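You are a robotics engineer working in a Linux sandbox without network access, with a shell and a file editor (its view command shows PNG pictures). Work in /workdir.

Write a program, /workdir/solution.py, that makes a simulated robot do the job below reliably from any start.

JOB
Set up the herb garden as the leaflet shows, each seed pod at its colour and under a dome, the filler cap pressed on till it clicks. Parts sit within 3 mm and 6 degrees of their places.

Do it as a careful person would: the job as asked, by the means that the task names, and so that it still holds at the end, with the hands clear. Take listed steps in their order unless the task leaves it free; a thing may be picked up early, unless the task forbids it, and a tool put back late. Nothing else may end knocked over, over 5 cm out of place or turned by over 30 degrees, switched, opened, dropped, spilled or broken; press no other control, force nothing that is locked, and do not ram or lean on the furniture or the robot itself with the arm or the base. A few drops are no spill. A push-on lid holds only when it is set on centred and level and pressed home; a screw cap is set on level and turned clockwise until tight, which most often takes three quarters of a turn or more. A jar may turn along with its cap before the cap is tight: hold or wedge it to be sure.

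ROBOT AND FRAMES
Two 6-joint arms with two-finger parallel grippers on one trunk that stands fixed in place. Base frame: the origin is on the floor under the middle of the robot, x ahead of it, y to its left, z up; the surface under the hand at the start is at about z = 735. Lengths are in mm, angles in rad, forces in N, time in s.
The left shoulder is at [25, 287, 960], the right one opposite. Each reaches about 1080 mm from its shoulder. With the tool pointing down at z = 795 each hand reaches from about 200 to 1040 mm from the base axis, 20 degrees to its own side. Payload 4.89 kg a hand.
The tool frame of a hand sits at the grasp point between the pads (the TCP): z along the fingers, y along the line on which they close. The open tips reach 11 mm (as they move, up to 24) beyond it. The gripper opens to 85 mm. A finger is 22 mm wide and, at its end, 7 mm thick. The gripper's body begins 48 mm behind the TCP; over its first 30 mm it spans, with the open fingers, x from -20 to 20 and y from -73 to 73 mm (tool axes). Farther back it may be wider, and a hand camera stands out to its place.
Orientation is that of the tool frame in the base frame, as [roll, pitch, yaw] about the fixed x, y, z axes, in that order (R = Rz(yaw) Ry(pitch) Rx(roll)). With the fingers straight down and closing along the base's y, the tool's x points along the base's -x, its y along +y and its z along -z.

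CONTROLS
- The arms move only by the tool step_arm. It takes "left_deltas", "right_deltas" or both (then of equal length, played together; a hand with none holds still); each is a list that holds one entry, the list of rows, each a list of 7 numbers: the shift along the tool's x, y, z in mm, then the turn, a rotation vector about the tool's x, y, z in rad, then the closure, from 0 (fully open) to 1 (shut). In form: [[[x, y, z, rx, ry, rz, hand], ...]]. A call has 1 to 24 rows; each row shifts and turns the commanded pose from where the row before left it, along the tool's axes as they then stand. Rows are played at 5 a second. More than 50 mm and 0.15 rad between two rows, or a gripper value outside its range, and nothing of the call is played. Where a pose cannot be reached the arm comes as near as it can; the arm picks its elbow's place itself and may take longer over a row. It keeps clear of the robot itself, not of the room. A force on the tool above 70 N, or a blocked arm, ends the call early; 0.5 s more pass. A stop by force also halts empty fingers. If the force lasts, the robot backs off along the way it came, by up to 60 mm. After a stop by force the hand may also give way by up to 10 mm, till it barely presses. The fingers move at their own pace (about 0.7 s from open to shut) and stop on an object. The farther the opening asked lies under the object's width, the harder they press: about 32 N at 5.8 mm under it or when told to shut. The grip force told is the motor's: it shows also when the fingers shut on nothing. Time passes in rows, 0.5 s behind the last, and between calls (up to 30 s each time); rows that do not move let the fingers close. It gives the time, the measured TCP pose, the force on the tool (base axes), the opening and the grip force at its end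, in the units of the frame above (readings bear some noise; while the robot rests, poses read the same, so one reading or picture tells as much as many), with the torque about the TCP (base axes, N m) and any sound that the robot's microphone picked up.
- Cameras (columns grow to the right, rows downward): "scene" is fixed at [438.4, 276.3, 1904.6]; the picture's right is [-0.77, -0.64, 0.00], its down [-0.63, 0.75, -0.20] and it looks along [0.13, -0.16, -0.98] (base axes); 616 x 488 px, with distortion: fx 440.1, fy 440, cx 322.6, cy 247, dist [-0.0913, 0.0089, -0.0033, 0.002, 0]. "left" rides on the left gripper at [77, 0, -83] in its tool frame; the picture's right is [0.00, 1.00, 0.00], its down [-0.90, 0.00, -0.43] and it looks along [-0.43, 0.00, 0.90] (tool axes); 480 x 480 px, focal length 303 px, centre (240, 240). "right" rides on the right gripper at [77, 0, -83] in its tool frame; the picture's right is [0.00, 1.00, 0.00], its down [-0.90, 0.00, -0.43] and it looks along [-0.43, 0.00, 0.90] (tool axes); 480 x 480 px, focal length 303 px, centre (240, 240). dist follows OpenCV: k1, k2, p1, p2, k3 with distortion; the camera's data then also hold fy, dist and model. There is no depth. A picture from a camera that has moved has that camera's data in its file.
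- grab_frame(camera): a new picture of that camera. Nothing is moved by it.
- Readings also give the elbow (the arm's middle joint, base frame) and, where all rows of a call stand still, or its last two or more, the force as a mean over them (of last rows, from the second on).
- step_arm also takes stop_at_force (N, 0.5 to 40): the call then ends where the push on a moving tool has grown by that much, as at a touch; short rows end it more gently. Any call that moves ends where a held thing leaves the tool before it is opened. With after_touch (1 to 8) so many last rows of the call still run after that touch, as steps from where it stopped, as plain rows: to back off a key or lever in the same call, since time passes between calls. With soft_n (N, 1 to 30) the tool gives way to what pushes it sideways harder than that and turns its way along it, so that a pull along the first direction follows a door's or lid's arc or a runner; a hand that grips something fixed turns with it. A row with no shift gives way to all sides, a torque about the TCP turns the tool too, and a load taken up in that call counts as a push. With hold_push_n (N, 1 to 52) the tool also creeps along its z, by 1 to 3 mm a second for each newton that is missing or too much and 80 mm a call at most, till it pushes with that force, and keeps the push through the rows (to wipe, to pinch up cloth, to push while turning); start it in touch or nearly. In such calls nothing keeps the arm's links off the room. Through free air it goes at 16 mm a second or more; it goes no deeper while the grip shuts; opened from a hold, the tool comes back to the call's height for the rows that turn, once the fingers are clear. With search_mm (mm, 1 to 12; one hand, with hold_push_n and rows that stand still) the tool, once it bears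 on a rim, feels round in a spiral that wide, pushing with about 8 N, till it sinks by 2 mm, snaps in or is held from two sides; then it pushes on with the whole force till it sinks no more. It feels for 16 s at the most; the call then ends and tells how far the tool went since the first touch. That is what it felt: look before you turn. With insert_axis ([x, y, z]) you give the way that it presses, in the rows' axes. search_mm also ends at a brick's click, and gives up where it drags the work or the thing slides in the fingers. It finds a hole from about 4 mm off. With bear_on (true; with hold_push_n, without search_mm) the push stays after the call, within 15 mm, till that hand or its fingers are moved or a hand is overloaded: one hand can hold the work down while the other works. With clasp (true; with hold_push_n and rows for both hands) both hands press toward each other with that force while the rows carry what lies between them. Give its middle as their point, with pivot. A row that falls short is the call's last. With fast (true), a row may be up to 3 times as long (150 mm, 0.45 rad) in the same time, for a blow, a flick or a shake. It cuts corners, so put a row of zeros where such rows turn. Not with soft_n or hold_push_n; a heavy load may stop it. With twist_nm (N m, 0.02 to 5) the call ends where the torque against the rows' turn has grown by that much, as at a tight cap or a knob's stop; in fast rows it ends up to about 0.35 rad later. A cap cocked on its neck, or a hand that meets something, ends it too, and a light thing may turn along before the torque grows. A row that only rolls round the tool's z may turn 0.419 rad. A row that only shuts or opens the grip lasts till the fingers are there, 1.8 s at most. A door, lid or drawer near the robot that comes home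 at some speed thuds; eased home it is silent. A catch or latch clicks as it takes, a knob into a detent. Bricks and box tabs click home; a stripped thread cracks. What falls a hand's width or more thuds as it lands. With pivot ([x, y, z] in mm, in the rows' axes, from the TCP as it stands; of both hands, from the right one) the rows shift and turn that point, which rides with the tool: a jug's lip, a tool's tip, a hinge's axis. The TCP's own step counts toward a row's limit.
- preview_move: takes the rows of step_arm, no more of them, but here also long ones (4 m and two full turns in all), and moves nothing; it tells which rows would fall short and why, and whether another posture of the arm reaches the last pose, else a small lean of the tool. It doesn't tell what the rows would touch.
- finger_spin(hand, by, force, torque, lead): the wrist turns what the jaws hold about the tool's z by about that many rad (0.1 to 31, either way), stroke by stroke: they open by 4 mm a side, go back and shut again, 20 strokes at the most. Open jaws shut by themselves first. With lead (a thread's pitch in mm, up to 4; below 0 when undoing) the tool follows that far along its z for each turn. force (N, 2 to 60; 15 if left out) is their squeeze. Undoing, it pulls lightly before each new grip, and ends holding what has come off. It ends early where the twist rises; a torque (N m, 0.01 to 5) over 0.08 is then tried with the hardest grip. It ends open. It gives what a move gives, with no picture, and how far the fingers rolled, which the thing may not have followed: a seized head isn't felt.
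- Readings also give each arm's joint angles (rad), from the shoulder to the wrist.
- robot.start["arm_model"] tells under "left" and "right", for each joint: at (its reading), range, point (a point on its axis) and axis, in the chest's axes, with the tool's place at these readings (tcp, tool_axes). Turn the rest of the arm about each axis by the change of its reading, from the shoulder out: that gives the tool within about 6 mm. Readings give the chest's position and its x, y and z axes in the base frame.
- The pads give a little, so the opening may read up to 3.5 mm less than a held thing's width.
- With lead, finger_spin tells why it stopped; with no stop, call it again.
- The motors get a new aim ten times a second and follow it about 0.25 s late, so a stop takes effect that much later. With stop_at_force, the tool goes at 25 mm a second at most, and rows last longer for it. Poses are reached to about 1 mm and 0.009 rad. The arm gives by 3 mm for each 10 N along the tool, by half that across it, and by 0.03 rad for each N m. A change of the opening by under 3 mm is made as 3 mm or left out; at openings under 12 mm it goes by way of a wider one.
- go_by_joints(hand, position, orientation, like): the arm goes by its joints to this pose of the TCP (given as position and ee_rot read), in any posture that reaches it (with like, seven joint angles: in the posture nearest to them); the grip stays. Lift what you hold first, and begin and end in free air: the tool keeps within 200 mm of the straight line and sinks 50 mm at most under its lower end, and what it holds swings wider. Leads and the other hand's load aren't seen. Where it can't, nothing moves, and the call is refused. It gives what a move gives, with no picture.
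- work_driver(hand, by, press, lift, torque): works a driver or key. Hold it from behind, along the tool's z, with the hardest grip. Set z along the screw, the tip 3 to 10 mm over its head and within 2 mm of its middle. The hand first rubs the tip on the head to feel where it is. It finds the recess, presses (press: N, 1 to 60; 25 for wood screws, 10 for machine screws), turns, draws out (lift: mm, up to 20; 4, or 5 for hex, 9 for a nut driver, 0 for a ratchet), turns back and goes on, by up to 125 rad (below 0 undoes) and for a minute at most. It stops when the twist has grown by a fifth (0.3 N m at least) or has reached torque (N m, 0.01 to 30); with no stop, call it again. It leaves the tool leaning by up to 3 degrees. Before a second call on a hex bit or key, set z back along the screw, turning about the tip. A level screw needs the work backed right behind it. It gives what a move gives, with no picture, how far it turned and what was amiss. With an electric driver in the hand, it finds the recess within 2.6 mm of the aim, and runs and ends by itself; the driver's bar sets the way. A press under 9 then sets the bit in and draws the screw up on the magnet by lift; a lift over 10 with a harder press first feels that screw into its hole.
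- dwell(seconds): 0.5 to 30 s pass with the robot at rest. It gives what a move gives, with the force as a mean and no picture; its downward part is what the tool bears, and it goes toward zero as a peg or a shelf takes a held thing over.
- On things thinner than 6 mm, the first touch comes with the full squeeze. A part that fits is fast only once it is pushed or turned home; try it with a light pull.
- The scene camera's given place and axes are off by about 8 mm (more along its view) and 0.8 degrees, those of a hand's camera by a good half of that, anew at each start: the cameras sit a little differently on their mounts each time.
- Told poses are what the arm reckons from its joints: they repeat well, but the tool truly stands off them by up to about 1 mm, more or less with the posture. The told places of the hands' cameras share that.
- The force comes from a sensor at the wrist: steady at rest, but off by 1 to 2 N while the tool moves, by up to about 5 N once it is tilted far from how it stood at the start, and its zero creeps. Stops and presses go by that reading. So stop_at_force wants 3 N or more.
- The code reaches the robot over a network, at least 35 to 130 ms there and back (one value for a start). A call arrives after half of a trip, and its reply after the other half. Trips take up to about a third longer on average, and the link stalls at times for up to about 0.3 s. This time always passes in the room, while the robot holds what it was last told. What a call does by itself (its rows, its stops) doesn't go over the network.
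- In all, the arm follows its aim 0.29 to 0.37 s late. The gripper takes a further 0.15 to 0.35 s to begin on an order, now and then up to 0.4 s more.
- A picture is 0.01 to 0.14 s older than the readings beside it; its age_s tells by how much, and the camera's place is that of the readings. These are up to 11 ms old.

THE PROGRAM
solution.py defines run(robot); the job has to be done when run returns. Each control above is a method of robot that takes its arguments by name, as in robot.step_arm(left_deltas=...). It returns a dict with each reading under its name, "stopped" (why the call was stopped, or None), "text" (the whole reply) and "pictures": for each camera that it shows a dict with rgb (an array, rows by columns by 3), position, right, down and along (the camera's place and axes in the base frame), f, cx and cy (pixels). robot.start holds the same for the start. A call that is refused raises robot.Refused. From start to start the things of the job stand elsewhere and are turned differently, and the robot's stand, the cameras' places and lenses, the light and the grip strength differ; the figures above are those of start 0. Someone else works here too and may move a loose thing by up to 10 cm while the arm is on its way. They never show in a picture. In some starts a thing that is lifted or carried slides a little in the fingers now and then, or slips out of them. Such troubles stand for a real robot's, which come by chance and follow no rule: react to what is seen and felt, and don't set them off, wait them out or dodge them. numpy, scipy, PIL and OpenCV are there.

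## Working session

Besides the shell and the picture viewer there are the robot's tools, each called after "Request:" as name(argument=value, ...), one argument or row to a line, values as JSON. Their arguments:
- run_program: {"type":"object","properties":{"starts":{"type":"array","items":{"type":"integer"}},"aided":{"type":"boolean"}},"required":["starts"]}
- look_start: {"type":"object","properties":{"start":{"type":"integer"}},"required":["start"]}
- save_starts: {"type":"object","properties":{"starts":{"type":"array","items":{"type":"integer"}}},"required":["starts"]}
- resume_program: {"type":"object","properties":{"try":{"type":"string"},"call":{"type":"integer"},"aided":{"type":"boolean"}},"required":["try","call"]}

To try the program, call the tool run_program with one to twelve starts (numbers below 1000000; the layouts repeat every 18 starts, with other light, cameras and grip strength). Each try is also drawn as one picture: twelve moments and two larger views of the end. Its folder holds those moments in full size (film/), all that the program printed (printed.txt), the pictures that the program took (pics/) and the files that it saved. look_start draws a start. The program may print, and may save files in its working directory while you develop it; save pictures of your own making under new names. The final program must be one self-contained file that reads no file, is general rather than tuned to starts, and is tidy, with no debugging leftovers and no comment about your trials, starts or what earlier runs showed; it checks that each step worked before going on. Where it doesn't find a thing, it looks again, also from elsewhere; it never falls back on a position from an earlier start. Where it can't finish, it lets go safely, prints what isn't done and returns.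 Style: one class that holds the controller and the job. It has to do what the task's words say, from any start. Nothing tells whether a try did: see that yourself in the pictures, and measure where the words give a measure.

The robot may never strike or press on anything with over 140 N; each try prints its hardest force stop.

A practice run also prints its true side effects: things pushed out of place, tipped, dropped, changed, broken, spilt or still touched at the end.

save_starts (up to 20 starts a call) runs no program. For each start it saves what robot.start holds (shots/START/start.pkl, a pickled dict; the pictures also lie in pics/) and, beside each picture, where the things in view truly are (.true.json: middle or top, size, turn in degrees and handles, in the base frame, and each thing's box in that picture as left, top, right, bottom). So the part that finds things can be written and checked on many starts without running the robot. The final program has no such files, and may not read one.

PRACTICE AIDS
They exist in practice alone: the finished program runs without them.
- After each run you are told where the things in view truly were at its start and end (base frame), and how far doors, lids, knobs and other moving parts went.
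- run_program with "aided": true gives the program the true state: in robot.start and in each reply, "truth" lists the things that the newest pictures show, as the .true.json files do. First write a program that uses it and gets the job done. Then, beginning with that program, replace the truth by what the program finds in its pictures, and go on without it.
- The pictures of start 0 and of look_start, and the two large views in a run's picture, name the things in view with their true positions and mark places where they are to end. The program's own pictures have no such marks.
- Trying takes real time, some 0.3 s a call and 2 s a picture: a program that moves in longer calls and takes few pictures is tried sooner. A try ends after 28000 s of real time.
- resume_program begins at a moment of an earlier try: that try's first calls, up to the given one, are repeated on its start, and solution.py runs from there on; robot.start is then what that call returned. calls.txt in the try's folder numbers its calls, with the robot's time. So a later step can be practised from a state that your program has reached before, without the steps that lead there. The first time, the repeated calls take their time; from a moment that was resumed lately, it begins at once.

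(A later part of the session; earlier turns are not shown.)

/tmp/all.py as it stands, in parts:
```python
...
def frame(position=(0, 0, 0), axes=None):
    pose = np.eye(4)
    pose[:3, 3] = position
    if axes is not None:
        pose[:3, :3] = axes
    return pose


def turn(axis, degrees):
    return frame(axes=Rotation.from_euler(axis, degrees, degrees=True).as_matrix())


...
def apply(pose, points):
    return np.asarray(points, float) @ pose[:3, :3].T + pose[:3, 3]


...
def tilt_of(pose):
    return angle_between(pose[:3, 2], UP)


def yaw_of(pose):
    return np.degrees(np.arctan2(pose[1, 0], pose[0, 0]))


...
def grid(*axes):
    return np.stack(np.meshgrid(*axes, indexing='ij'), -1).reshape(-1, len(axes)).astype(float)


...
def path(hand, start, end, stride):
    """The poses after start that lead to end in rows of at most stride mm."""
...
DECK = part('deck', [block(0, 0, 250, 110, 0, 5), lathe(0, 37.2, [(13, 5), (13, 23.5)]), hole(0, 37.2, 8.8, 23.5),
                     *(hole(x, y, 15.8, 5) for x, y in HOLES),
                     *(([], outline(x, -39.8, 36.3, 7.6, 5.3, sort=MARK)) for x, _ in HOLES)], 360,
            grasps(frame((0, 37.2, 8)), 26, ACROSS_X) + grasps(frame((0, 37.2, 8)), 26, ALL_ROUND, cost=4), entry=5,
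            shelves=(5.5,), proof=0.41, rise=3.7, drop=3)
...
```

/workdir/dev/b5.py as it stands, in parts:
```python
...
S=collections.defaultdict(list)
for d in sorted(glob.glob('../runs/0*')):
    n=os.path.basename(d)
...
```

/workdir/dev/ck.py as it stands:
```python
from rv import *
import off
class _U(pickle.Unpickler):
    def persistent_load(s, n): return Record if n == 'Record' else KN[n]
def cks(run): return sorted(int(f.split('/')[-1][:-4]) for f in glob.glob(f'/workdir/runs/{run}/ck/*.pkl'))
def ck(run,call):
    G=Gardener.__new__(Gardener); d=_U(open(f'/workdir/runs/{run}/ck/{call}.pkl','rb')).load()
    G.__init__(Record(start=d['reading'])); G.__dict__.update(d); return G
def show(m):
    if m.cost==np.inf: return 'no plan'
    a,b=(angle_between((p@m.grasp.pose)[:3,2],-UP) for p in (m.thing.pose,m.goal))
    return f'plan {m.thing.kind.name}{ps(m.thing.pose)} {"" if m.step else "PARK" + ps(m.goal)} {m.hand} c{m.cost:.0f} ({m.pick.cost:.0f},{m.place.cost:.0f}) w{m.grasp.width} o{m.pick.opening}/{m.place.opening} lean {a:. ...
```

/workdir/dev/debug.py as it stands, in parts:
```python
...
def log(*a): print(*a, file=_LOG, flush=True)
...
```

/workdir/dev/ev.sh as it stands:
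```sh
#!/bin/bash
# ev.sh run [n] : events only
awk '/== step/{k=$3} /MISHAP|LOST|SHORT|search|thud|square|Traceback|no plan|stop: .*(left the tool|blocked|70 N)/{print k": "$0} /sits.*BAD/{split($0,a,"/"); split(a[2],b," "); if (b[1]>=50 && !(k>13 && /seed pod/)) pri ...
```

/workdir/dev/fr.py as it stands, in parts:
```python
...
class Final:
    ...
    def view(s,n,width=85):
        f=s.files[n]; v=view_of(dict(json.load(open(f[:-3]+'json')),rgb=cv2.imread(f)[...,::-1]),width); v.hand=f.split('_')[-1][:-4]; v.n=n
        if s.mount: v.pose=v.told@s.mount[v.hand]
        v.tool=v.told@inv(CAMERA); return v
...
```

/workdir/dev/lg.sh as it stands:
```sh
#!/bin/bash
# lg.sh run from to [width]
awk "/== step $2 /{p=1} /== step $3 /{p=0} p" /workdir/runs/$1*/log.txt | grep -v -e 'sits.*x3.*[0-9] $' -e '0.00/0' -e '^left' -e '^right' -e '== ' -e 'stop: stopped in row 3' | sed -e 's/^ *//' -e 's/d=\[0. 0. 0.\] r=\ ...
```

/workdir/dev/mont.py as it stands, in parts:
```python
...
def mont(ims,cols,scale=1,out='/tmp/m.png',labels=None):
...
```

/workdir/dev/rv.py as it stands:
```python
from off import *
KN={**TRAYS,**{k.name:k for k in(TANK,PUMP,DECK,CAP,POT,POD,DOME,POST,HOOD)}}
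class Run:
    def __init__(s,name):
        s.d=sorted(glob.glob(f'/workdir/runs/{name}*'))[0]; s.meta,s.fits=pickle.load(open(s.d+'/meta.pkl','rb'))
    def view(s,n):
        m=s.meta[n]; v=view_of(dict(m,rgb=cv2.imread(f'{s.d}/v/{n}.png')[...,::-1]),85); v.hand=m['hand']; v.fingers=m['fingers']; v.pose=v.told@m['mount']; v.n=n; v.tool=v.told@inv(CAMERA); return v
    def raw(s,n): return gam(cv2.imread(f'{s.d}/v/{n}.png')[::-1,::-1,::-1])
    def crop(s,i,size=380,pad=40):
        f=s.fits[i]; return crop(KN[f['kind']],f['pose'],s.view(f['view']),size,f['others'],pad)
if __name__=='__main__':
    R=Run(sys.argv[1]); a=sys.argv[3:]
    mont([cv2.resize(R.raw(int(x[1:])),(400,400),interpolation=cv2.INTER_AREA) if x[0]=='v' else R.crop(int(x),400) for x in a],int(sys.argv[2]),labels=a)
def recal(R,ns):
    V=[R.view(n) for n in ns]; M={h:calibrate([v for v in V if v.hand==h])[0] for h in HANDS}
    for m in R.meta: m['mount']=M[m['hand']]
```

Request:
run_program(
  starts=[50,135,106,150,121,179,156,123,170],
  aided=true,
)

```text
start 50: the program ran to its end; ended at 1013 s after 460 calls; force stops 0; side effects: none; picture: runs/028_start50/film.png
truly, at the start (base frame, mm): herb garden tank middle [461.0, 91.0, 773.0], turned -94.0 degrees; water pump middle [367.0, 429.0, 761.0], turned -116.0 degrees; planting deck middle [558.0, 389.0, 751.0], turned -94.0 degrees; net pot middle [449.0, 503.0, 765.0], turned -94.0 degrees; basil seed pod middle [415.0, -286.0, 769.0], turned -90.0 degrees; sprouting dome middle [353.0, -127.0, 757.0], turned -90.0 degrees; net pot middle [445.0, 450.0, 765.0], turned -94.0 degrees; chives seed pod middle [446.0, -123.0, 769.0], turned -83.0 degrees; sprouting dome middle [317.0, -180.0, 757.0],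 turned -90.0 degrees; net pot middle [441.0, 397.0, 765.0], turned -94.0 degrees; dill seed pod middle [415.0, -233.0, 769.0], turned -90.0 degrees; sprouting dome middle [353.0, -233.0, 757.0], turned -90.0 degrees; net pot middle [437.0, 345.0, 765.0], turned -94.0 degrees; mint seed pod middle [414.0, -338.0, 769.0], turned -90.0 degrees; sprouting dome middle [317.0, -285.0, 757.0], turned -90.0 degrees; net pot middle [433.0, 292.0, 765.0], turned -94.0 degrees
truly, at the end (base frame, mm): herb garden tank middle [461.0, 91.0, 773.0], turned -94.0 degrees; planting deck middle [448.0, 91.0, 817.0], turned -94.0 degrees; net pot middle [443.0, 187.0, 797.0], turned 156.0 degrees; basil seed pod middle [443.0, 187.0, 805.0], turned -33.0 degrees; sprouting dome middle [438.0, 139.0, 829.0], turned -50.0 degrees; net pot middle [432.0, 44.0, 797.0], turned 140.0 degrees; chives seed pod middle [437.0, 140.0, 805.0], turned -43.0 degrees; sprouting dome middle [430.0, -4.0, 829.0], turned -34.0 degrees; net pot middle [438.0, 140.0, 797.0], turned 142.0 degrees; dill seed pod middle [436.0, 91.0, 805.0], turned -48.0 degrees; sprouting dome middle [432.0, 43.0, 829.0], turned -19.0 degrees; net pot middle [430.0, -4.0, 797.0], turned 155.0 degrees; mint seed pod middle [432.0, 44.0, 805.0], turned -33.0 degrees; sprouting dome middle [436.0, 92.0, 829.0], turned -126.0 degrees; net pot middle [436.0, 92.0, 797.0], turned -157.0 degrees; chilli seed pod middle [430.0, -4.0, 805.0], turned -49.0 degrees
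The herb garden is set up.

start 135: the program ran to its end; ended at 894 s after 426 calls; force stops 0; side effects: none; picture: runs/028_start135/film.png
truly, at the start (base frame, mm): herb garden tank middle [622.0, 46.0, 773.0], turned -84.0 degrees; water pump middle [517.0, 337.0, 761.0], turned -87.0 degrees; planting deck middle [687.0, 369.0, 751.0], turned -84.0 degrees; net pot middle [439.0, 464.0, 765.0], turned -48.0 degrees; basil seed pod middle [573.0, -321.0, 769.0], turned -85.0 degrees; sprouting dome middle [497.0, -169.0, 757.0], turned -85.0 degrees; net pot middle [565.0, 409.0, 765.0], turned -84.0 degrees; chives seed pod middle [559.0, -164.0, 769.0], turned -85.0 degrees; sprouting dome middle [466.0, -225.0, 757.0], turned -85.0 degrees; net pot middle [571.0, 356.0, 765.0], turned -84.0 degrees; dill seed pod middle [599.0, -278.0, 769.0], turned 70.0 degrees; sprouting dome middle [507.0, -274.0, 757.0], turned -85.0 degrees; net pot middle [469.0, 226.0, 765.0], turned 21.0 degrees; mint seed pod middle [666.0, -414.0, 765.0], turned 142.0 degrees; sprouting dome middle [475.0, -330.0, 757.0], turned -85.0 degrees; net pot middle [582.0, 251.0, 765.0], turned -84.0 degrees
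truly, at the end (base frame, mm): herb garden tank middle [622.0, 46.0, 773.0], turned -84.0 degrees; planting deck middle [608.0, 44.0, 817.0], turned -84.0 degrees; net pot middle [602.0, -5.0, 797.0], turned -132.0 degrees; basil seed pod middle [587.0, 138.0, 805.0], turned -21.0 degrees; sprouting dome middle [586.0, 137.0, 829.0], turned -34.0 degrees; net pot middle [597.0, 43.0, 797.0], turned -168.0 degrees; chives seed pod middle [591.0, 91.0, 805.0], turned -19.0 degrees; sprouting dome middle [607.0, -53.0, 829.0], turned -7.0 degrees; net pot middle [586.0, 137.0, 797.0], turned -169.0 degrees; dill seed pod middle [596.0, 43.0, 805.0], turned 106.0 degrees; sprouting dome middle [596.0, 42.0, 829.0], turned -30.0 degrees; net pot middle [592.0, 90.0, 797.0], turned -31.0 degrees; mint seed pod middle [602.0, -5.0, 805.0], turned -138.0 degrees; sprouting dome middle [592.0, 90.0, 829.0], turned -2.0 degrees; net pot middle [607.0, -53.0, 797.0], turned -154.0 degrees; chilli seed pod middle [607.0, -53.0, 805.0], turned -19.0 degrees
The herb garden is set up.

start 106: the program ran to its end; ended at 1131 s after 512 calls; force stops 0; side effects: none; picture: runs/028_start106/film.png
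truly, at the start (base frame, mm): herb garden tank middle [415.0, 91.0, 773.0], turned 101.0 degrees; water pump middle [383.0, 414.0, 761.0], turned 13.0 degrees; planting deck middle [554.0, 425.0, 751.0], turned -82.0 degrees; net pot middle [424.0, 513.0, 765.0], turned -82.0 degrees; basil seed pod middle [429.0, -277.0, 769.0], turned -90.0 degrees; sprouting dome middle [366.0, -119.0, 757.0], turned -90.0 degrees; net pot middle [321.0, 415.0, 765.0], turned 138.0 degrees; chives seed pod middle [428.0, -119.0, 769.0], turned -90.0 degrees; sprouting dome middle [330.0, -172.0, 757.0], turned -90.0 degrees; net pot middle [361.0, 503.0, 765.0], turned 134.0 degrees; dill seed pod middle [428.0, -224.0, 769.0], turned -90.0 degrees; sprouting dome middle [366.0, -225.0, 757.0], turned -90.0 degrees; net pot middle [446.0, 357.0, 765.0], turned -82.0 degrees; mint seed pod middle [461.0, -319.0, 769.0], turned -36.0 degrees; sprouting dome middle [331.0, -278.0, 757.0], turned -90.0 degrees; net pot middle [453.0, 304.0, 765.0], turned -82.0 degrees
truly, at the end (base frame, mm): herb garden tank middle [415.0, 91.0, 773.0], turned 101.0 degrees; planting deck middle [429.0, 94.0, 817.0], turned 101.0 degrees; net pot middle [450.0, 49.0, 797.0], turned -162.0 degrees; basil seed pod middle [459.0, 1.0, 805.0], turned -18.0 degrees; sprouting dome middle [431.0, 142.0, 829.0], turned -48.0 degrees; net pot middle [460.0, 1.0, 797.0], turned -1.0 degrees; chives seed pod middle [451.0, 49.0, 805.0], turned -64.0 degrees; sprouting dome middle [440.0, 95.0, 829.0], turned -108.0 degrees; net pot middle [439.0, 96.0, 797.0], turned 103.0 degrees; dill seed pod middle [439.0, 95.0, 805.0], turned -33.0 degrees; sprouting dome middle [421.0, 188.0, 829.0], turned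 -21.0 degrees; net pot middle [431.0, 143.0, 797.0], turned -105.0 degrees; mint seed pod middle [431.0, 142.0, 805.0], turned 35.0 degrees; sprouting dome middle [450.0, 49.0, 829.0], turned -77.0 degrees; net pot middle [422.0, 189.0, 797.0], turned -146.0 degrees; chilli seed pod middle [422.0, 189.0, 805.0], turned -34.0 degrees
The herb garden is set up.

start 150: the program ran to its end; ended at 881 s after 419 calls; force stops 0; side effects: none; picture: runs/028_start150/film.png
truly, at the start (base frame, mm): herb garden tank middle [608.0, 43.0, 773.0], turned -96.0 degrees; water pump middle [457.0, 339.0, 761.0], turned 91.0 degrees; planting deck middle [686.0, 356.0, 751.0], turned -92.0 degrees; net pot middle [572.0, 466.0, 765.0], turned -92.0 degrees; basil seed pod middle [570.0, -318.0, 769.0], turned -90.0 degrees; sprouting dome middle [508.0, -159.0, 757.0], turned -90.0 degrees; net pot middle [571.0, 413.0, 765.0], turned -92.0 degrees; chives seed pod middle [570.0, -159.0, 769.0], turned -90.0 degrees; sprouting dome middle [472.0, -212.0, 757.0], turned -90.0 degrees; net pot middle [480.0, 398.0, 765.0], turned -75.0 degrees; dill seed pod middle [570.0, -265.0, 769.0], turned -90.0 degrees; sprouting dome middle [508.0, -265.0, 757.0], turned -90.0 degrees; net pot middle [567.0, 308.0, 765.0], turned -92.0 degrees; mint seed pod middle [570.0, -371.0, 769.0], turned -90.0 degrees; sprouting dome middle [472.0, -318.0, 757.0], turned -90.0 degrees; net pot middle [565.0, 255.0, 765.0], turned -92.0 degrees
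truly, at the end (base frame, mm): herb garden tank middle [608.0, 43.0, 773.0], turned -96.0 degrees; planting deck middle [594.0, 44.0, 817.0], turned -96.0 degrees; net pot middle [591.0, 139.0, 797.0], turned 138.0 degrees; basil seed pod middle [591.0, 140.0, 805.0], turned -36.0 degrees; sprouting dome middle [577.0, -4.0, 829.0], turned -36.0 degrees; net pot middle [578.0, -3.0, 797.0], turned -83.0 degrees; chives seed pod middle [587.0, 93.0, 805.0], turned -35.0 degrees; sprouting dome middle [591.0, 140.0, 829.0], turned -45.0 degrees; net pot middle [587.0, 93.0, 797.0], turned -82.0 degrees; dill seed pod middle [582.0, 45.0, 805.0], turned -50.0 degrees; sprouting dome middle [587.0, 92.0, 829.0], turned -22.0 degrees; net pot middle [582.0, 45.0, 797.0], turned -160.0 degrees; mint seed pod middle [578.0, -3.0, 805.0], turned -35.0 degrees; sprouting dome middle [573.0, -52.0, 829.0], turned -21.0 degrees; net pot middle [573.0, -51.0, 797.0], turned -176.0 degrees; chilli seed pod middle [574.0, -52.0, 805.0], turned -37.0 degrees
The herb garden is set up.

start 121: the program ran to its end; ended at 848 s after 417 calls; force stops 0; side effects: none; picture: runs/028_start121/film.png
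truly, at the start (base frame, mm): herb garden tank middle [589.0, 36.0, 773.0], turned -92.0 degrees; water pump middle [527.0, 377.0, 761.0], turned -36.0 degrees; planting deck middle [718.0, 335.0, 751.0], turned -91.0 degrees; net pot middle [604.0, 443.0, 765.0], turned -91.0 degrees; basil seed pod middle [570.0, -324.0, 769.0], turned -87.0 degrees; sprouting dome middle [500.0, -168.0, 757.0], turned -87.0 degrees; net pot middle [602.0, 390.0, 765.0], turned -91.0 degrees; chives seed pod middle [562.0, -166.0, 769.0], turned -87.0 degrees; sprouting dome middle [467.0, -223.0, 757.0], turned -87.0 degrees; net pot middle [601.0, 337.0, 765.0], turned -91.0 degrees; dill seed pod middle [567.0, -271.0, 769.0], turned -87.0 degrees; sprouting dome middle [505.0, -274.0, 757.0], turned -87.0 degrees; net pot middle [600.0, 285.0, 765.0], turned -91.0 degrees; mint seed pod middle [572.0, -377.0, 769.0], turned -87.0 degrees; sprouting dome middle [472.0, -328.0, 757.0], turned -87.0 degrees; net pot middle [599.0, 232.0, 765.0], turned -91.0 degrees
truly, at the end (base frame, mm): herb garden tank middle [589.0, 36.0, 773.0], turned -92.0 degrees; planting deck middle [576.0, 36.0, 817.0], turned -92.0 degrees; net pot middle [564.0, 36.0, 797.0], turned -151.0 degrees; basil seed pod middle [567.0, 133.0, 805.0], turned -28.0 degrees; sprouting dome middle [566.0, 84.0, 829.0], turned -30.0 degrees; net pot middle [563.0, -12.0, 797.0], turned 147.0 degrees; chives seed pod middle [565.0, 84.0, 805.0], turned -30.0 degrees; sprouting dome middle [563.0, -13.0, 829.0], turned -13.0 degrees; net pot middle [567.0, 132.0, 797.0], turned 134.0 degrees; dill seed pod middle [563.0, 37.0, 805.0], turned -43.0 degrees; sprouting dome middle [566.0, 131.0, 829.0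], turned -30.0 degrees; net pot middle [560.0, -60.0, 797.0], turned 175.0 degrees; mint seed pod middle [563.0, -12.0, 805.0], turned -31.0 degrees; sprouting dome middle [560.0, -61.0, 829.0], turned -15.0 degrees; net pot middle [566.0, 84.0, 797.0], turned -95.0 degrees; chilli seed pod middle [561.0, -60.0, 805.0], turned -28.0 degrees
The herb garden is set up.

start 179: the program ran to its end; ended at 980 s after 492 calls; force stops 0; side effects: none; picture: runs/028_start179/film.png
truly, at the start (base frame, mm): herb garden tank middle [715.0, 25.0, 773.0], turned -88.0 degrees; water pump middle [546.0, 406.0, 761.0], turned 77.0 degrees; planting deck middle [774.0, 366.0, 751.0], turned -90.0 degrees; net pot middle [656.0, 471.0, 765.0], turned -90.0 degrees; basil seed pod middle [633.0, -324.0, 769.0], turned 102.0 degrees; sprouting dome middle [607.0, -167.0, 757.0], turned -90.0 degrees; net pot middle [657.0, 418.0, 765.0], turned -90.0 degrees; chives seed pod middle [669.0, -167.0, 769.0], turned -90.0 degrees; sprouting dome middle [571.0, -219.0, 757.0], turned -90.0 degrees; net pot middle [657.0, 365.0, 765.0], turned -90.0 degrees; dill seed pod middle [669.0, -272.0, 769.0], turned -90.0 degrees; sprouting dome middle [607.0, -272.0, 757.0], turned -90.0 degrees; net pot middle [657.0, 313.0, 765.0], turned -90.0 degrees; mint seed pod middle [758.0, -424.0, 765.0], turned 81.0 degrees; sprouting dome middle [571.0, -325.0, 757.0], turned -90.0 degrees; net pot middle [563.0, 254.0, 765.0], turned -74.0 degrees
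truly, at the end (base frame, mm): herb garden tank middle [715.0, 25.0, 773.0], turned -88.0 degrees; planting deck middle [702.0, 24.0, 817.0], turned -88.0 degrees; net pot middle [687.0, 119.0, 797.0], turned 151.0 degrees; basil seed pod middle [686.0, 120.0, 805.0], turned 163.0 degrees; sprouting dome middle [689.0, 23.0, 829.0], turned -74.0 degrees; net pot middle [688.0, 72.0, 797.0], turned 154.0 degrees; chives seed pod middle [688.0, 72.0, 805.0], turned -29.0 degrees; sprouting dome middle [691.0, -22.0, 829.0], turned -14.0 degrees; net pot middle [690.0, 23.0, 797.0], turned -162.0 degrees; dill seed pod middle [691.0, 23.0, 805.0], turned -44.0 degrees; sprouting dome middle [693.0, -73.0, 829.0], turned -13.0 degrees; net pot middle [691.0, -23.0, 797.0], turned -147.0 degrees; mint seed pod middle [692.0, -24.0, 805.0], turned 160.0 degrees; sprouting dome middle [689.0, 73.0, 829.0], turned -13.0 degrees; net pot middle [693.0, -73.0, 797.0], turned -146.0 degrees; chilli seed pod middle [692.0, -73.0, 805.0], turned -28.0 degrees
The herb garden is set up.

start 156: the program ran to its end; ended at 1175 s after 542 calls; force stops 0; side effects: none; picture: runs/028_start156/film.png
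truly, at the start (base frame, mm): herb garden tank middle [722.0, 37.0, 773.0], turned -91.0 degrees; water pump middle [596.0, 329.0, 761.0], turned -86.0 degrees; planting deck middle [779.0, 355.0, 751.0], turned -88.0 degrees; net pot middle [659.0, 457.0, 765.0], turned -88.0 degrees; basil seed pod middle [670.0, -318.0, 769.0], turned -90.0 degrees; sprouting dome middle [608.0, -159.0, 757.0], turned -90.0 degrees; net pot middle [660.0, 404.0, 765.0], turned -88.0 degrees; chives seed pod middle [670.0, -159.0, 769.0], turned -90.0 degrees; sprouting dome middle [572.0, -212.0, 757.0], turned -90.0 degrees; net pot middle [662.0, 350.0, 765.0], turned -89.0 degrees; dill seed pod middle [670.0, -265.0, 769.0], turned -90.0 degrees; sprouting dome middle [608.0, -265.0, 757.0], turned -90.0 degrees; net pot middle [664.0, 298.0, 765.0], turned -88.0 degrees; mint seed pod middle [670.0, -371.0, 769.0], turned -90.0 degrees; sprouting dome middle [572.0, -318.0, 757.0], turned -90.0 degrees; net pot middle [631.0, 238.0, 765.0], turned 176.0 degrees
truly, at the end (base frame, mm): herb garden tank middle [722.0, 37.0, 773.0], turned -91.0 degrees; planting deck middle [708.0, 36.0, 817.0], turned -91.0 degrees; net pot middle [698.0, 131.0, 797.0], turned 180.0 degrees; basil seed pod middle [698.0, 131.0, 805.0], turned -30.0 degrees; sprouting dome middle [698.0, 131.0, 829.0], turned -30.0 degrees; net pot middle [697.0, 84.0, 797.0], turned 153.0 degrees; chives seed pod middle [698.0, 84.0, 805.0], turned -31.0 degrees; sprouting dome middle [695.0, -60.0, 829.0], turned -16.0 degrees; net pot middle [697.0, 36.0, 797.0], turned -60.0 degrees; dill seed pod middle [697.0, 36.0, 805.0], turned -57.0 degrees; sprouting dome middle [697.0, 83.0, 829.0],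 turned -14.0 degrees; net pot middle [696.0, -13.0, 797.0], turned -147.0 degrees; mint seed pod middle [696.0, -13.0, 805.0], turned -17.0 degrees; sprouting dome middle [696.0, 35.0, 829.0], turned -46.0 degrees; net pot middle [695.0, -60.0, 797.0], turned 104.0 degrees; chilli seed pod middle [696.0, -60.0, 805.0], turned -31.0 degrees
The herb garden is set up.

start 123: the program ran to its end; ended at 1041 s after 478 calls; force stops 0; side effects: none; picture: runs/028_start123/film.png
truly, at the start (base frame, mm): herb garden tank middle [435.0, -63.0, 773.0], turned -81.0 degrees; water pump middle [303.0, 237.0, 761.0], turned -77.0 degrees; planting deck middle [536.0, 263.0, 751.0], turned -89.0 degrees; net pot middle [369.0, 380.0, 765.0], turned -168.0 degrees; basil seed pod middle [413.0, -418.0, 769.0], turned -91.0 degrees; sprouting dome middle [353.0, -259.0, 757.0], turned -91.0 degrees; net pot middle [419.0, 314.0, 765.0], turned -89.0 degrees; chives seed pod middle [415.0, -260.0, 769.0], turned -91.0 degrees; sprouting dome middle [317.0, -311.0, 757.0], turned -91.0 degrees; net pot middle [357.0, 243.0, 765.0], turned 4.0 degrees; dill seed pod middle [414.0, -366.0, 769.0], turned -91.0 degrees; sprouting dome middle [352.0, -365.0, 757.0], turned -91.0 degrees; net pot middle [420.0, 208.0, 765.0], turned -89.0 degrees; mint seed pod middle [413.0, -471.0, 769.0], turned -91.0 degrees; sprouting dome middle [315.0, -417.0, 757.0], turned -91.0 degrees; net pot middle [421.0, 155.0, 765.0], turned -89.0 degrees
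truly, at the end (base frame, mm): herb garden tank middle [435.0, -63.0, 773.0], turned -81.0 degrees; planting deck middle [421.0, -66.0, 817.0], turned -81.0 degrees; net pot middle [394.0, 27.0, 797.0], turned 141.0 degrees; basil seed pod middle [395.0, 26.0, 805.0], turned -4.0 degrees; sprouting dome middle [417.0, -116.0, 829.0], turned -21.0 degrees; net pot middle [403.0, -21.0, 797.0], turned -141.0 degrees; chives seed pod middle [402.0, -21.0, 805.0], turned -22.0 degrees; sprouting dome middle [425.0, -163.0, 829.0], turned -22.0 degrees; net pot middle [410.0, -67.0, 797.0], turned -16.0 degrees; dill seed pod middle [410.0, -68.0, 805.0], turned -37.0 degrees; sprouting dome middle [395.0, 26.0, 829.0], turned -6.0 degrees; net pot middle [417.0, -116.0, 797.0], turned -98.0 degrees; mint seed pod middle [418.0, -116.0, 805.0], turned 24.0 degrees; sprouting dome middle [411.0, -67.0, 829.0], turned -52.0 degrees; net pot middle [425.0, -163.0, 797.0], turned -140.0 degrees; chilli seed pod middle [424.0, -162.0, 805.0], turned -22.0 degrees
The herb garden is set up.

start 170: the program ran to its end; ended at 927 s after 453 calls; force stops 0; side effects: none; picture: runs/028_start170/film.png
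truly, at the start (base frame, mm): herb garden tank middle [371.0, 142.0, 773.0], turned -102.0 degrees; water pump middle [318.0, 467.0, 761.0], turned 149.0 degrees; planting deck middle [542.0, 445.0, 751.0], turned -90.0 degrees; net pot middle [425.0, 551.0, 765.0], turned -90.0 degrees; basil seed pod middle [432.0, -221.0, 769.0], turned -87.0 degrees; sprouting dome middle [362.0, -66.0, 757.0], turned -87.0 degrees; net pot middle [425.0, 498.0, 765.0], turned -90.0 degrees; chives seed pod middle [423.0, -63.0, 769.0], turned -87.0 degrees; sprouting dome middle [328.0, -121.0, 757.0], turned -87.0 degrees; net pot middle [425.0, 445.0, 765.0], turned -90.0 degrees; dill seed pod middle [429.0, -168.0, 769.0], turned -87.0 degrees; sprouting dome middle [367.0, -172.0, 757.0], turned -87.0 degrees; net pot middle [332.0, 325.0, 765.0], turned 18.0 degrees; mint seed pod middle [434.0, -274.0, 769.0], turned -87.0 degrees; sprouting dome middle [334.0, -226.0, 757.0], turned -87.0 degrees; net pot middle [425.0, 339.0, 765.0], turned -90.0 degrees
truly, at the end (base frame, mm): herb garden tank middle [371.0, 142.0, 773.0], turned -102.0 degrees; planting deck middle [357.0, 144.0, 817.0], turned -102.0 degrees; net pot middle [336.0, 99.0, 797.0], turned -57.0 degrees; basil seed pod middle [365.0, 241.0, 805.0], turned -37.0 degrees; sprouting dome middle [345.0, 146.0, 829.0], turned -85.0 degrees; net pot middle [355.0, 193.0, 797.0], turned 142.0 degrees; chives seed pod middle [354.0, 194.0, 805.0], turned -68.0 degrees; sprouting dome middle [336.0, 98.0, 829.0], turned -25.0 degrees; net pot middle [327.0, 52.0, 797.0], turned 151.0 degrees; dill seed pod middle [346.0, 148.0, 805.0], turned -99.0 degrees; sprouting dome middle [364.0, 240.0, 829.0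], turned -39.0 degrees; net pot middle [346.0, 147.0, 797.0], turned 41.0 degrees; mint seed pod middle [336.0, 99.0, 805.0], turned -39.0 degrees; sprouting dome middle [326.0, 51.0, 829.0], turned -50.0 degrees; net pot middle [364.0, 241.0, 797.0], turned -44.0 degrees; chilli seed pod middle [327.0, 52.0, 805.0], turned 38.0 degrees
The herb garden is set up.
```

```bash
cd /workdir/dev && cat audit.py | head -40 && python audit.py 028; for r in ../runs/028_*; do r=$(basename $r); echo "-- $r"; ./ev.sh $r 14; done
```

```text
from ck import *
NOM={'pump':[(0,33,31)],'deck':[(0,0,82)],' cap':[(0,37.2,91)],' pot':[(x,y,62) for x,y in HOLES],' pod':[(x,y,70) for x,y in HOLES],'dome':[(x,y,94) for x,y in HOLES],'post':[(0,74.4,122)],'hood':[(0,22.5,205)]}
for d in sorted(sum((glob.glob(f'/workdir/runs/{a}*') for a in sys.argv[1:]),[])):
    name=d.split('/')[-1]; R=Run(name); last={}; T=None
    for m in R.meta:
        for t in m['truth']:
            if t['name'].endswith('tank'): T=frame(t['centre'])@turn('z',t['yaw'])@frame((0,-13.6,-38)); ty=t['yaw']
        for t in m['truth']:
            k=t['name'][-4:]
            if k in NOM and T is not None:
                e=apply(inv(T),t['centre'])-NOM[k]; i=norm(e,axis=1).argmin()
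                if norm(e[i])<14: last[k,i]=(e[i],t['tilt'],(t['yaw']-ty+90)%180-90)
    s=''
    for k in NOM:
        v=[x for (kk,i),x in last.items() if kk==k]
        if v: w=max(v,key=lambda x:norm(x[0])); s+=f'{k.strip()}{len(v) if len(NOM[k])>1 else ""} {norm(w[0]):.1f}/z{max(abs(x[0][2]) for x in v):.0f}/t{max(x[1] for x in v)} '
    print(name,s)
028_start106 pump 0.3/z0/t0 deck 0.8/z0/t0 pot5 1.9/z0/t0 pod4 1.9/z0/t0 dome4 2.2/z0/t0 
028_start121 pump 1.4/z0/t0 deck 0.8/z0/t0 pot5 1.4/z0/t0 pod4 1.4/z0/t0 dome4 2.2/z0/t0 
028_start123 pump 1.6/z0/t0 deck 1.0/z0/t0 pot5 1.7/z0/t0 pod4 1.8/z0/t0 dome4 1.8/z0/t0 
028_start135 pump 0.3/z0/t0 deck 0.7/z0/t0 pot5 2.0/z0/t0 pod4 0.9/z0/t0 dome4 2.0/z0/t0 
028_start150 pump 1.1/z0/t0 deck 0.6/z0/t0 pot5 2.8/z0/t0 pod4 2.1/z0/t0 dome4 2.2/z0/t0 
028_start156 pump 0.7/z0/t0 deck 1.3/z0/t0 pot5 2.5/z0/t0 pod5 2.5/z0/t0 dome4 2.5/z0/t0 
028_start170 pump 0.0/z0/t0 deck 1.1/z0/t0 pot5 2.1/z0/t0 pod4 2.1/z0/t0 dome4 2.4/z0/t0 
028_start179 pump 0.5/z0/t0 deck 0.8/z0/t0 pot5 1.3/z0/t0 pod4 1.8/z0/t0 dome4 1.9/z0/t0 
028_start50 pump 0.9/z0/t0 deck 1.1/z0/t0 pot5 1.7/z0/t0 pod4 2.1/z0/t0 dome4 1.9/z0/t0 
-- 028_start106
0: LOST lamp post (376.2,365.6,738.8 y84.5 t0.0)
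0: LOST net pot (570.0,180.0,735.0 y-90.0 t0.0)
0: touch 7.0
2: sits#15 deck 1 v45x3 0.62/1285 d=[ 0.4 -0.3 2.3] y-0.2 t3.4 BAD
2: sits#17 deck 1 v50x5 0.62/2119 d=[ 0.2 -0.3 2.5] y-0.2 t3.2 BAD
2: LOST deck (429.2,93.5,806.2 y101.3 t0.0)
2: MISHAP the deck does not sit right
18: touch 10.2
19: square 0.058158822969397714
-- 028_start121
2: touch 9.3
19: square -0.682751362841735
-- 028_start123
0: LOST pump (303.0,235.7,739.7 y103.9 t0.0)
0: LOST deck (537.3,262.2,739.7 y-89.1 t0.0)
1: LOST lamp post (590.0,-159.0,750.0 y90.0 t90.0)
1: touch 4.6
2: touch 9.4
2: touch 7.4
2: touch 3.5
2: touch 3.4
18: touch 23.1
18: touch 15.7
18: touch 15.4
19: square 0.1811694616951765
-- 028_start135
1: touch 6.6
1: search [0.5 0.6 0.9] : it sank and bears ag [-1.7, -0.9, -6.4]
2: touch 3.0
2: touch 2.7
16: touch 9.7
18: touch 18.6
19: square 0.8663952392004906
-- 028_start150
1: touch 4.1
1: touch 3.9
1: search [0.3 0.8 0.6] : it sank and bears ag [0.7, -0.2, -4.0]
19: square 0.3848192590658947
-- 028_start156
0: LOST deck (779.5,354.7,739.3 y-88.1 t0.0)
1: LOST lamp post (550.0,139.0,742.0 y0.0 t90.0)
2: sits#15 deck 1 v45x3 0.70/1265 d=[ 0.2 -0. 3. ] y0.4 t3.6 BAD
2: sits#17 deck 1 v50x5 0.70/2113 d=[0.1 0.1 2.8] y0.4 t3.5 BAD
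2: LOST deck (708.1,36.5,805.3 y-90.5 t0.0)
2: MISHAP the deck does not sit right
2: LOST filler cap (543.8,317.8,739.3 y-0.4 t0.0)
2: MISHAP the fingers did not get hold of the filler cap
2: touch 8.6
15: heard 420 thud
15: stop: stopped in row 8 (right hand): the held thing left the tool; the commanded pose is now the measured 
15: LOST dome (639.5,-243.2,848.8 y33.9 t0.2)
15: MISHAP the dome slipped out of the fingers
18: touch 2.7
-- 028_start170
0: touch 8.4
0: touch 3.5
1: stop: stopped in row 4 (left hand): the held thing left the tool; the commanded pose is now the measured on
1: LOST deck (519.2,405.4,829.3 y-89.9 t0.8)
1: MISHAP the deck slipped out of the fingers
1: touch 7.0
1: touch 6.3
1: search [ 0.6 -0.2 1.6] : it sank and bears ag [-1.6, 0.0, -5.3]
19: square 0.8444736980832886
-- 028_start179
2: sits#12 deck 1 v32x3 0.68/1267 d=[-0.2 0.1 3.1] y0.2 t4.3 BAD
2: sits#14 deck 1 v37x5 0.66/2116 d=[-0.2 0.3 2.6] y0.2 t3.7 BAD
2: LOST deck (700.7,24.1,805.4 y-88.3 t0.0)
2: MISHAP the deck does not sit right
18: LOST lamp post (567.8,460.7,738.4 y91.2 t0.6)
18: MISHAP the fingers did not get hold of the lamp post
19: square 0.6484695688671324
-- 028_start50
0: LOST lamp post (352.1,359.7,738.6 y84.4 t0.0)
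0: LOST pump (590.0,0.0,735.0 y135.0 t0.0)
19: square 1.0825715254087436
```

```bash
cd /workdir/dev && for s in 106 156 179 123 135 150; do echo "-- $s"; grep -m2 -E "pads|mount" ../runs/028_start$s/log.txt | tr '\n' ' '; echo; ./lg.sh 028_start$s 1 2 130 | grep -v -e '^hold' -e 'sits.*pump' | head -14; done
```

```text
-- 106
   pads [-3.31  6.54  7.15] [ 0.91 84.  ]    mount [-3.25 -1.4   0.34] 602 
plan deck(554.8,425.1,738.8 y-81.9 t0.0) left c5 (2,3) w26 o42/42 lean 0/0
register v37 0.51/2187 d=[ 0.1 -0.6 0.1] yaw 0.05
plan deck(554.8,425.1,738.8 y-81.9 t0.0) left c5 (2,3) w26 o42/42 lean 0/0
confirm#9 deck v38 0.63/525 d=[ 0.4 -0.2 -0. ] r=[0. 0. 0.] TRUE d=[ 0.3 0.3 -0.4] t0
grip True 25.8 27.7 [-0.2 0.7 0.7]
held#10 deck v39 0.68/353 TRUE d=[0.2 0.1 0.2] t0
held#11 deck v40 0.79/355 TRUE d=[-0.9 0.5 -0.3] t0
register v40 0.59/61 d=[0. 0.1 0. ] yaw 0.00
aim [ 0.01 1.17 20.42] 25.8
held#12 deck v41 0.78/354 TRUE d=[-0.8 0. -0.4] t1
register v41 0.64/69 d=[-0. 0.2 -0.1] yaw 0.00
aim [ 0.3 -0.45 12.38] 25.8
touch 1.2 [ 0.5 -0.3] [0.5 0.9 0.2] 25.8 28.1
sits#13 deck 1 v42x1 0.49/428 d=[ 0.7 -0.4 0. ] y-0.1 t0.0 
-- 156
   pads [ 3.67 -3.82 -2.74] [ 0.93 84.  ]    mount [-2.94 -1.75 -0.18] 587 
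plan lamp post(656.0,378.0,803.6 y95.9 t106.6) PARK(550.0,139.0,742.0 y0.0 t90.0) left c49 (1,4) w30 o46/46 lean 6/12
register v28 0.54/2146 d=[ 0.1 0. -0. ] yaw -0.11
plan lamp post(656.0,378.0,803.6 y95.9 t106.6) PARK(550.0,139.0,742.0 y0.0 t90.0) left c49 (1,4) w30 o46/46 lean 6/12
confirm#5 lamp post v29 0.73/102 d=[ 0.3 -0. 0. ] r=[-0. -0. 0.1]
grip True 29.9 35.2 [-1.2 0.5 0.2]
held#6 lamp post v30 0.71/68 
held#7 lamp post v31 0.70/68 
aim [ 4.74 -0.69 16.23] 29.9
touch -1.1 [-0.2 -0.1] [ 0.1 0.8 -0.1] 29.9 35.0
LOST lamp post (550.0,139.0,742.0 y0.0 t90.0)
found lamp post (550.4,140.7,741.1 y179.9 t89.4) 0.6
plan deck(779.3,354.6,739.3 y-88.1 t0.0) left c4 (2,2) w26 o42/42 lean 0/0
confirm#8 deck v37 0.67/512 d=[ 0.4 0.1 -0. ] r=[-0. 0. -0.] TRUE d=[-0. 0.3 0. ] t0
grip True 26.0 43.0 [-0.8 -0.1 1.2]
-- 179
   pads [-1.18 -2.47 -0.12] [ 0.91 84.  ]    mount [-6.24  0.09  0.29] 912 
plan deck(774.2,365.7,738.4 y-89.7 t0.0) left c4 (2,2) w26 o42/42 lean 0/0
register v23 0.49/2169 d=[0.5 0. 0.2] yaw -0.08
plan deck(774.2,365.7,738.4 y-89.7 t0.0) left c4 (2,2) w26 o42/42 lean 0/0
confirm#5 deck v24 0.65/512 d=[ 0.2 -0.1 -0. ] r=[0. 0. 0.] TRUE d=[-0. 0.3 -0.8] t0
grip True 25.9 27.3 [0. 0.3 0.4]
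held#6 deck v25 0.69/335 TRUE d=[-0.6 0.5 -0.2] t0
held#7 deck v26 0.75/336 TRUE d=[-0.8 0.7 -0.1] t0
register v26 0.47/32 d=[ 0.5 0. -0. ] yaw -0.00
aim [-2.13 -0.23 20.09] 25.9
held#8 deck v27 0.73/336 TRUE d=[-0.2 0. -0.2] t0
register v27 0.74/66 d=[-1.3 0.1 -0.1] yaw -0.00
aim [ 1.67 -0.64 12.14] 25.9
held#9 deck v28 0.74/336 TRUE d=[-0.4 0.9 -0.5] t1
register v28 0.83/68 d=[-0. -0. -0.1] yaw -0.00
-- 123
   pads [-1.39  4.93 -5.79] [ 0.91 84.  ]    mount [ 2.81 -0.94 -0.35] 660 
plan lamp post(347.3,310.4,775.9 y-76.6 t89.6) PARK(590.0,-159.0,750.0 y90.0 t90.0) left c41 (3,2) w14 o30/30 lean 1/0
register v33 0.55/2201 d=[-0. -0.4 -0.1] yaw -0.03
plan lamp post(347.3,310.4,775.9 y-76.6 t89.6) PARK(590.0,-159.0,750.0 y90.0 t90.0) left c41 (3,2) w14 o30/30 lean 1/0
confirm#5 lamp post v34 0.74/81 d=[ 0.6 -0.1 -0. ] r=[-0. -0. -0.1]
grip True 13.9 26.4 [0.8 0.6 0.7]
held#6 lamp post v35 0.72/29 
held#7 lamp post v36 0.59/29 
aim [ 0.43 0.57 17.42] 13.9
touch 1.5 [-0.3 0.8] [1. 0.5 1.4] 13.9 25.6
LOST lamp post (590.0,-159.0,750.0 y90.0 t90.0)
found lamp post (586.6,-160.3,750.0 y-2.2 t89.7) 0.58
plan deck(537.1,262.3,739.7 y-89.1 t0.0) left c4 (2,2) w26 o42/42 lean 0/0
confirm#8 deck v42 0.69/511 d=[ 0.4 0.1 -0. ] r=[-0. 0. -0.1] TRUE d=[0.8 0.6 0.4] t0
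grip True 26.0 26.8 [-0.3 0.5 1.5]
-- 135
   pads [-3.94 -0.5   3.02] [ 0.91 84.  ]    mount [-3.66 -0.49  0.24] 858 
plan deck(686.7,369.5,738.7 y-83.6 t0.0) left c4 (2,2) w26 o42/42 lean 0/0
register v23 0.53/2198 d=[ 1. 0.1 -0.2] yaw -0.04
plan deck(686.7,369.5,738.7 y-83.6 t0.0) left c4 (2,2) w26 o42/42 lean 0/0
confirm#5 deck v24 0.65/523 d=[ 0.4 -0.2 -0. ] r=[0. 0. 0.] TRUE d=[-0.6 -0.3 -0.6] t0
grip True 26.0 34.9 [0.2 0.2 0. ]
held#6 deck v25 0.66/351 TRUE d=[-0.9 -0. -0.5] t0
held#7 deck v26 0.74/351 TRUE d=[-1. -0.1 -0.4] t0
register v26 0.68/64 d=[ 0.4 0. -0. ] yaw -0.01
aim [-0.35 -0.81 20.29] 26.0
held#8 deck v27 0.69/351 TRUE d=[-0.6 -0.6 -0.2] t0
register v27 0.44/71 d=[ 0.1 0.2 -0. ] yaw 0.00
aim [-0.29 0.86 12.44] 26.0
held#9 deck v28 0.73/351 TRUE d=[-0.8 0. -0.7] t0
register v28 0.35/68 d=[-0.1 -0. -0. ] yaw -0.00
-- 150
   pads [0.12 6.52 1.22] [ 0.92 84.  ]    mount [-1.56  0.84 -1.3 ] 693 
plan deck(685.8,355.5,739.4 y-92.0 t0.0) left c4 (2,2) w26 o42/42 lean 0/0
register v24 0.55/2138 d=[ 0.2 -0.2 -0.3] yaw 0.05
plan deck(685.8,355.5,739.4 y-92.0 t0.0) left c4 (2,2) w26 o42/42 lean 0/0
confirm#6 deck v25 0.66/511 d=[ 0.4 0.2 -0. ] r=[0. 0. 0.] TRUE d=[-0.7 0.3 0.2] t0
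grip True 26.0 31.6 [-0.3 0.5 0.4]
held#7 deck v26 0.60/339 TRUE d=[-0.6 0.3 0.6] t0
held#8 deck v27 0.73/341 TRUE d=[-0.9 0.2 0.6] t0
register v27 0.71/36 d=[-0.4 0. -0.1] yaw -0.00
aim [-1.28 -0.74 21.45] 26.0
held#9 deck v28 0.72/340 TRUE d=[-0.9 -0. 0.1] t0
register v28 0.58/66 d=[-0.2 -0.2 -0.1] yaw -0.00
aim [ 0.09 -0.28 12.09] 26.0
touch 4.1 [ 0.7 -0.5] [-0.4 -0.4 -0.5] 26.0 31.9
touch 3.9 [-0.1 0.1] [-0.1 0. 0.9] 26.0 32.3
```

```bash
cd /workdir/dev && python - <<'EOF'
from ck import *
import re
for d in sorted(glob.glob('../runs/0*')):
    n=os.path.basename(d)
    if n[:3] not in ('019','021','028'): continue
    R=Run(n); L=open(d+'/log.txt').read()
    s=re.findall(r'sits#\d+ deck 1 v\d+x3 \S+ d=\[(.*?)\] y(\S+) t(\S+)',L)
    seg=L[L.index('== step 1 '):L.index('== step 2 ')]
    t=re.findall(r'touch (\S+)',seg[seg.rindex('plan deck'):])
    print(n[9:],t,' | '.join(' '.join(a.split())+f' y{b} t{c}' for a,b,c in s[:2]))
EOF
```

```text
26 ['1.3'] -0. 0. 0. y0.0 t0.0 | -0.1 0.1 0. y0.0 t0.0
27 ['2.8', '2.8'] -0.2 0.1 0. y0.0 t0.0 | -0.7 0.3 0. y0.1 t0.0
31 ['6.6', '6.6', '1.3'] 0.1 -0.1 0. y-0.0 t0.0 | 0.2 -0.1 0. y-0.0 t0.0
32 ['1.2'] 0.1 -0. 0. y0.0 t0.0 | 0.1 0. 0. y0.0 t0.0
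33 ['0.7'] -0.1 -0. 0. y0.0 t0.0 | -0.1 0.1 0. y0.0 t0.0
36 ['0.8'] -0.1 0. 0. y0.1 t0.0 | 0.1 0.1 0. y0.1 t0.0
37 ['1.1'] -0.1 -0. 0. y0.0 t0.0 | -0. -0. 0. y0.0 t0.0
38 ['6.8', '5.8', '0.3'] 0.2 -0.1 0. y-0.0 t0.0 | 0.2 -0.1 0. y-0.0 t0.0
35 ['7.5', '7.0', '1.6'] 0.1 -0.1 0. y-0.0 t0.0 | 0.2 -0.1 0. y-0.1 t0.0
40 ['0.6'] 0. -0. 0. y-0.0 t0.0 | 0. 0. 0. y-0.0 t0.0
41 ['5.3', '5.3', '-0.2'] 0.2 -0.1 0. y-0.0 t0.0 | 0.3 -0. 0. y-0.1 t0.0
42 ['1.4'] 0.1 0. 0. y-0.0 t0.0 | 0.2 0.1 0. y-0.0 t0.0
43 ['1.3'] -0. 0. 0. y0.0 t0.0 | -0.2 0.1 0. y0.0 t0.0
44 ['3.4', '3.4', '-0.5'] -0. 0.1 -0. y-0.0 t0.0 | -0.2 0. 0. y0.0 t0.0
45 ['0.9'] -0.2 0. -0. y0.1 t0.0 | -0.1 0.1 0. y0.1 t0.0
46 ['1.5'] -0.1 -0.2 0. y-0.1 t0.0 | -0.1 -0.3 0. y-0.1 t0.0
47 ['0.9'] -0.1 0.1 0. y0.0 t0.0 | -0.1 0.2 0. y0.0 t0.0
48 ['1.1'] 0. -0. 0. y0.0 t0.0 | 0.1 0. 0. y0.0 t0.0
106 ['1.2'] 0.4 -0.3 2.3 y-0.2 t3.4 | -0.1 0.1 0.1 y0.1 t0.1
121 ['1.2'] -0.1 0.1 0.6 y0.2 t0.6 | -0.2 0.1 0. y0.2 t0.0
123 ['4.6', '0.9'] 0.5 -0.4 -0.1 y-0.1 t0.1 | 0.3 -0.3 0. y-0.0 t0.0
135 ['6.6', '6.6', '0.2'] -0. -1.1 -0.1 y0.0 t0.8 | 0.1 -1. 0. y0.0 t0.0
150 ['4.1', '3.9', '-0.4'] 0.5 -0.2 0. y-0.1 t0.3 | 0.5 -0.1 0. y-0.1 t0.0
156 ['1.7'] 0.2 -0. 3. y0.4 t3.6 | -0.1 -0.6 0.1 y-0.1 t0.4
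170 ['7.0', '6.3', '0.9'] 0.5 -1. 0.6 y-0.1 t0.4 | 0.6 -1. 0. y-0.1 t0.0
179 ['2.0'] -0.2 0.1 3.1 y0.2 t4.3 | 0.3 -0.3 0.6 y0.3 t1.3
50 ['0.3'] 0.4 -0.1 -0.4 y0.1 t0.2 | 0.5 -0. 0. y0.1 t0.0
```

```bash
cd /workdir/dev && python - <<'EOF'
from ck import *
ims=[]
for n in ('028_start106','028_start156','028_start179','028_start135','028_start170','028_start121'):
    R=Run(n); fs=[(i,f) for i,f in enumerate(R.fits) if f['kind']=='deck' and f['tag']=='sits' and f['nv']>1][:3]
    for i,f in fs:
        L=inv(f['before'])@f['pose']; c=grid((-125,125),(-55,55),[0]); m=R.meta[f['view']]
        if tilt_of(L)<.01: continue
        T={t['name'][-4:]:t for t in m['truth']}; A=frame(T['tank']['centre'])@turn('z',yaw_of(f['before']))@frame((0,-13.6,-38))
        print(n[9:],i,'corners (-x-y,-x+y,+x-y,+x+y) dz',(apply(L,c)-c)[:,2].round(1),'dy',(apply(L,c)-c)[:,1].round(1),'true',(apply(inv(A),T['deck']['centre'])).round(1),T['deck']['tilt'],T['deck'].get('size'),T['tank'].get('size'))
    if n[9:] in('106','156','179'):
        f=fs[0][1]
        for j in (0,1): ims.append(crop(DECK,f['pose'],R.view(f['view']-j),600,f['others'],40))
mont(ims,3)
EOF
```

```text
106 15 corners (-x-y,-x+y,+x-y,+x+y) dz [ 5.7 -0.7  5.3 -1.1] dy [-0.3 -0.5 -1.4 -1.6] true [ 0.2 -0.7 85. ] 3 [250.0, 110.0, 24.0] [260.0, 147.0, 76.0]
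106 17 corners (-x-y,-x+y,+x-y,+x+y) dz [ 5.7 -0.5  5.4 -0.8] dy [-0.4 -0.6 -1.4 -1.5] true [ 0.2 -0.7 85. ] 3 [250.0, 110.0, 24.0] [260.0, 147.0, 76.0]
106 24 corners (-x-y,-x+y,+x-y,+x+y) dz [ 0.3  0.   0.1 -0.2] dy [-0.2 -0.2  0.4  0.4] true [-0.7 -0.5 82. ] 0 [250.0, 110.0, 24.0] [260.0, 147.0, 76.0]
156 15 corners (-x-y,-x+y,+x-y,+x+y) dz [ 6.2 -0.6  6.7 -0.2] dy [-1.5 -1.7  0.2 -0. ] true [ 0.1 -0.4 85. ] 3 [250.0, 110.0, 24.0] [260.0, 147.0, 76.0]
156 17 corners (-x-y,-x+y,+x-y,+x+y) dz [ 6.  -0.8  6.4 -0.3] dy [-1.5 -1.7  0.4  0.2] true [ 0.1 -0.4 85. ] 3 [250.0, 110.0, 24.0] [260.0, 147.0, 76.0]
156 24 corners (-x-y,-x+y,+x-y,+x+y) dz [ 0.5 -0.4  0.7 -0.2] dy [-0.6 -0.6 -0.9 -0.9] true [ 0.1 -0.4 82. ] 0 [250.0, 110.0, 24.0] [260.0, 147.0, 76.0]
179 12 corners (-x-y,-x+y,+x-y,+x+y) dz [ 7.4 -0.9  7.3 -1.1] dy [-1.1 -1.5 -0.2 -0.5] true [-0.4 -0.4 85. ] 3 [250.0, 110.0, 24.0] [260.0, 147.0, 76.0]
179 14 corners (-x-y,-x+y,+x-y,+x+y) dz [ 6.1 -1.1  6.2 -1. ] dy [-0.9 -1.1  0.1 -0.2] true [-0.4 -0.4 85. ] 3 [250.0, 110.0, 24.0] [260.0, 147.0, 76.0]
179 21 corners (-x-y,-x+y,+x-y,+x+y) dz [ 1.8 -0.6  1.8 -0.6] dy [-1.2 -1.3  0.1  0.1] true [ 0.6 -0.4 82. ] 0 [250.0, 110.0, 24.0] [260.0, 147.0, 76.0]
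135 12 corners (-x-y,-x+y,+x-y,+x+y) dz [ 0.8 -0.8  0.5 -1.1] dy [-1.3 -1.3 -1.3 -1.3] true [ 0.4 -1.5 82. ] 0 [250.0, 110.0, 24.0] [260.0, 147.0, 76.0]
170 15 corners (-x-y,-x+y,+x-y,+x+y) dz [1.  0.2 1.1 0.3] dy [-0.9 -0.9 -1.3 -1.3] true [ 0.8 -0.5 82. ] 0 [250.0, 110.0, 24.0] [260.0, 147.0, 76.0]
121 13 corners (-x-y,-x+y,+x-y,+x+y) dz [ 1.  -0.   1.2  0.1] dy [-0.5 -0.5  0.5  0.5] true [ 0.4 -0.4 82. ] 0 [250.0, 110.0, 24.0] [260.0, 147.0, 76.0]
```

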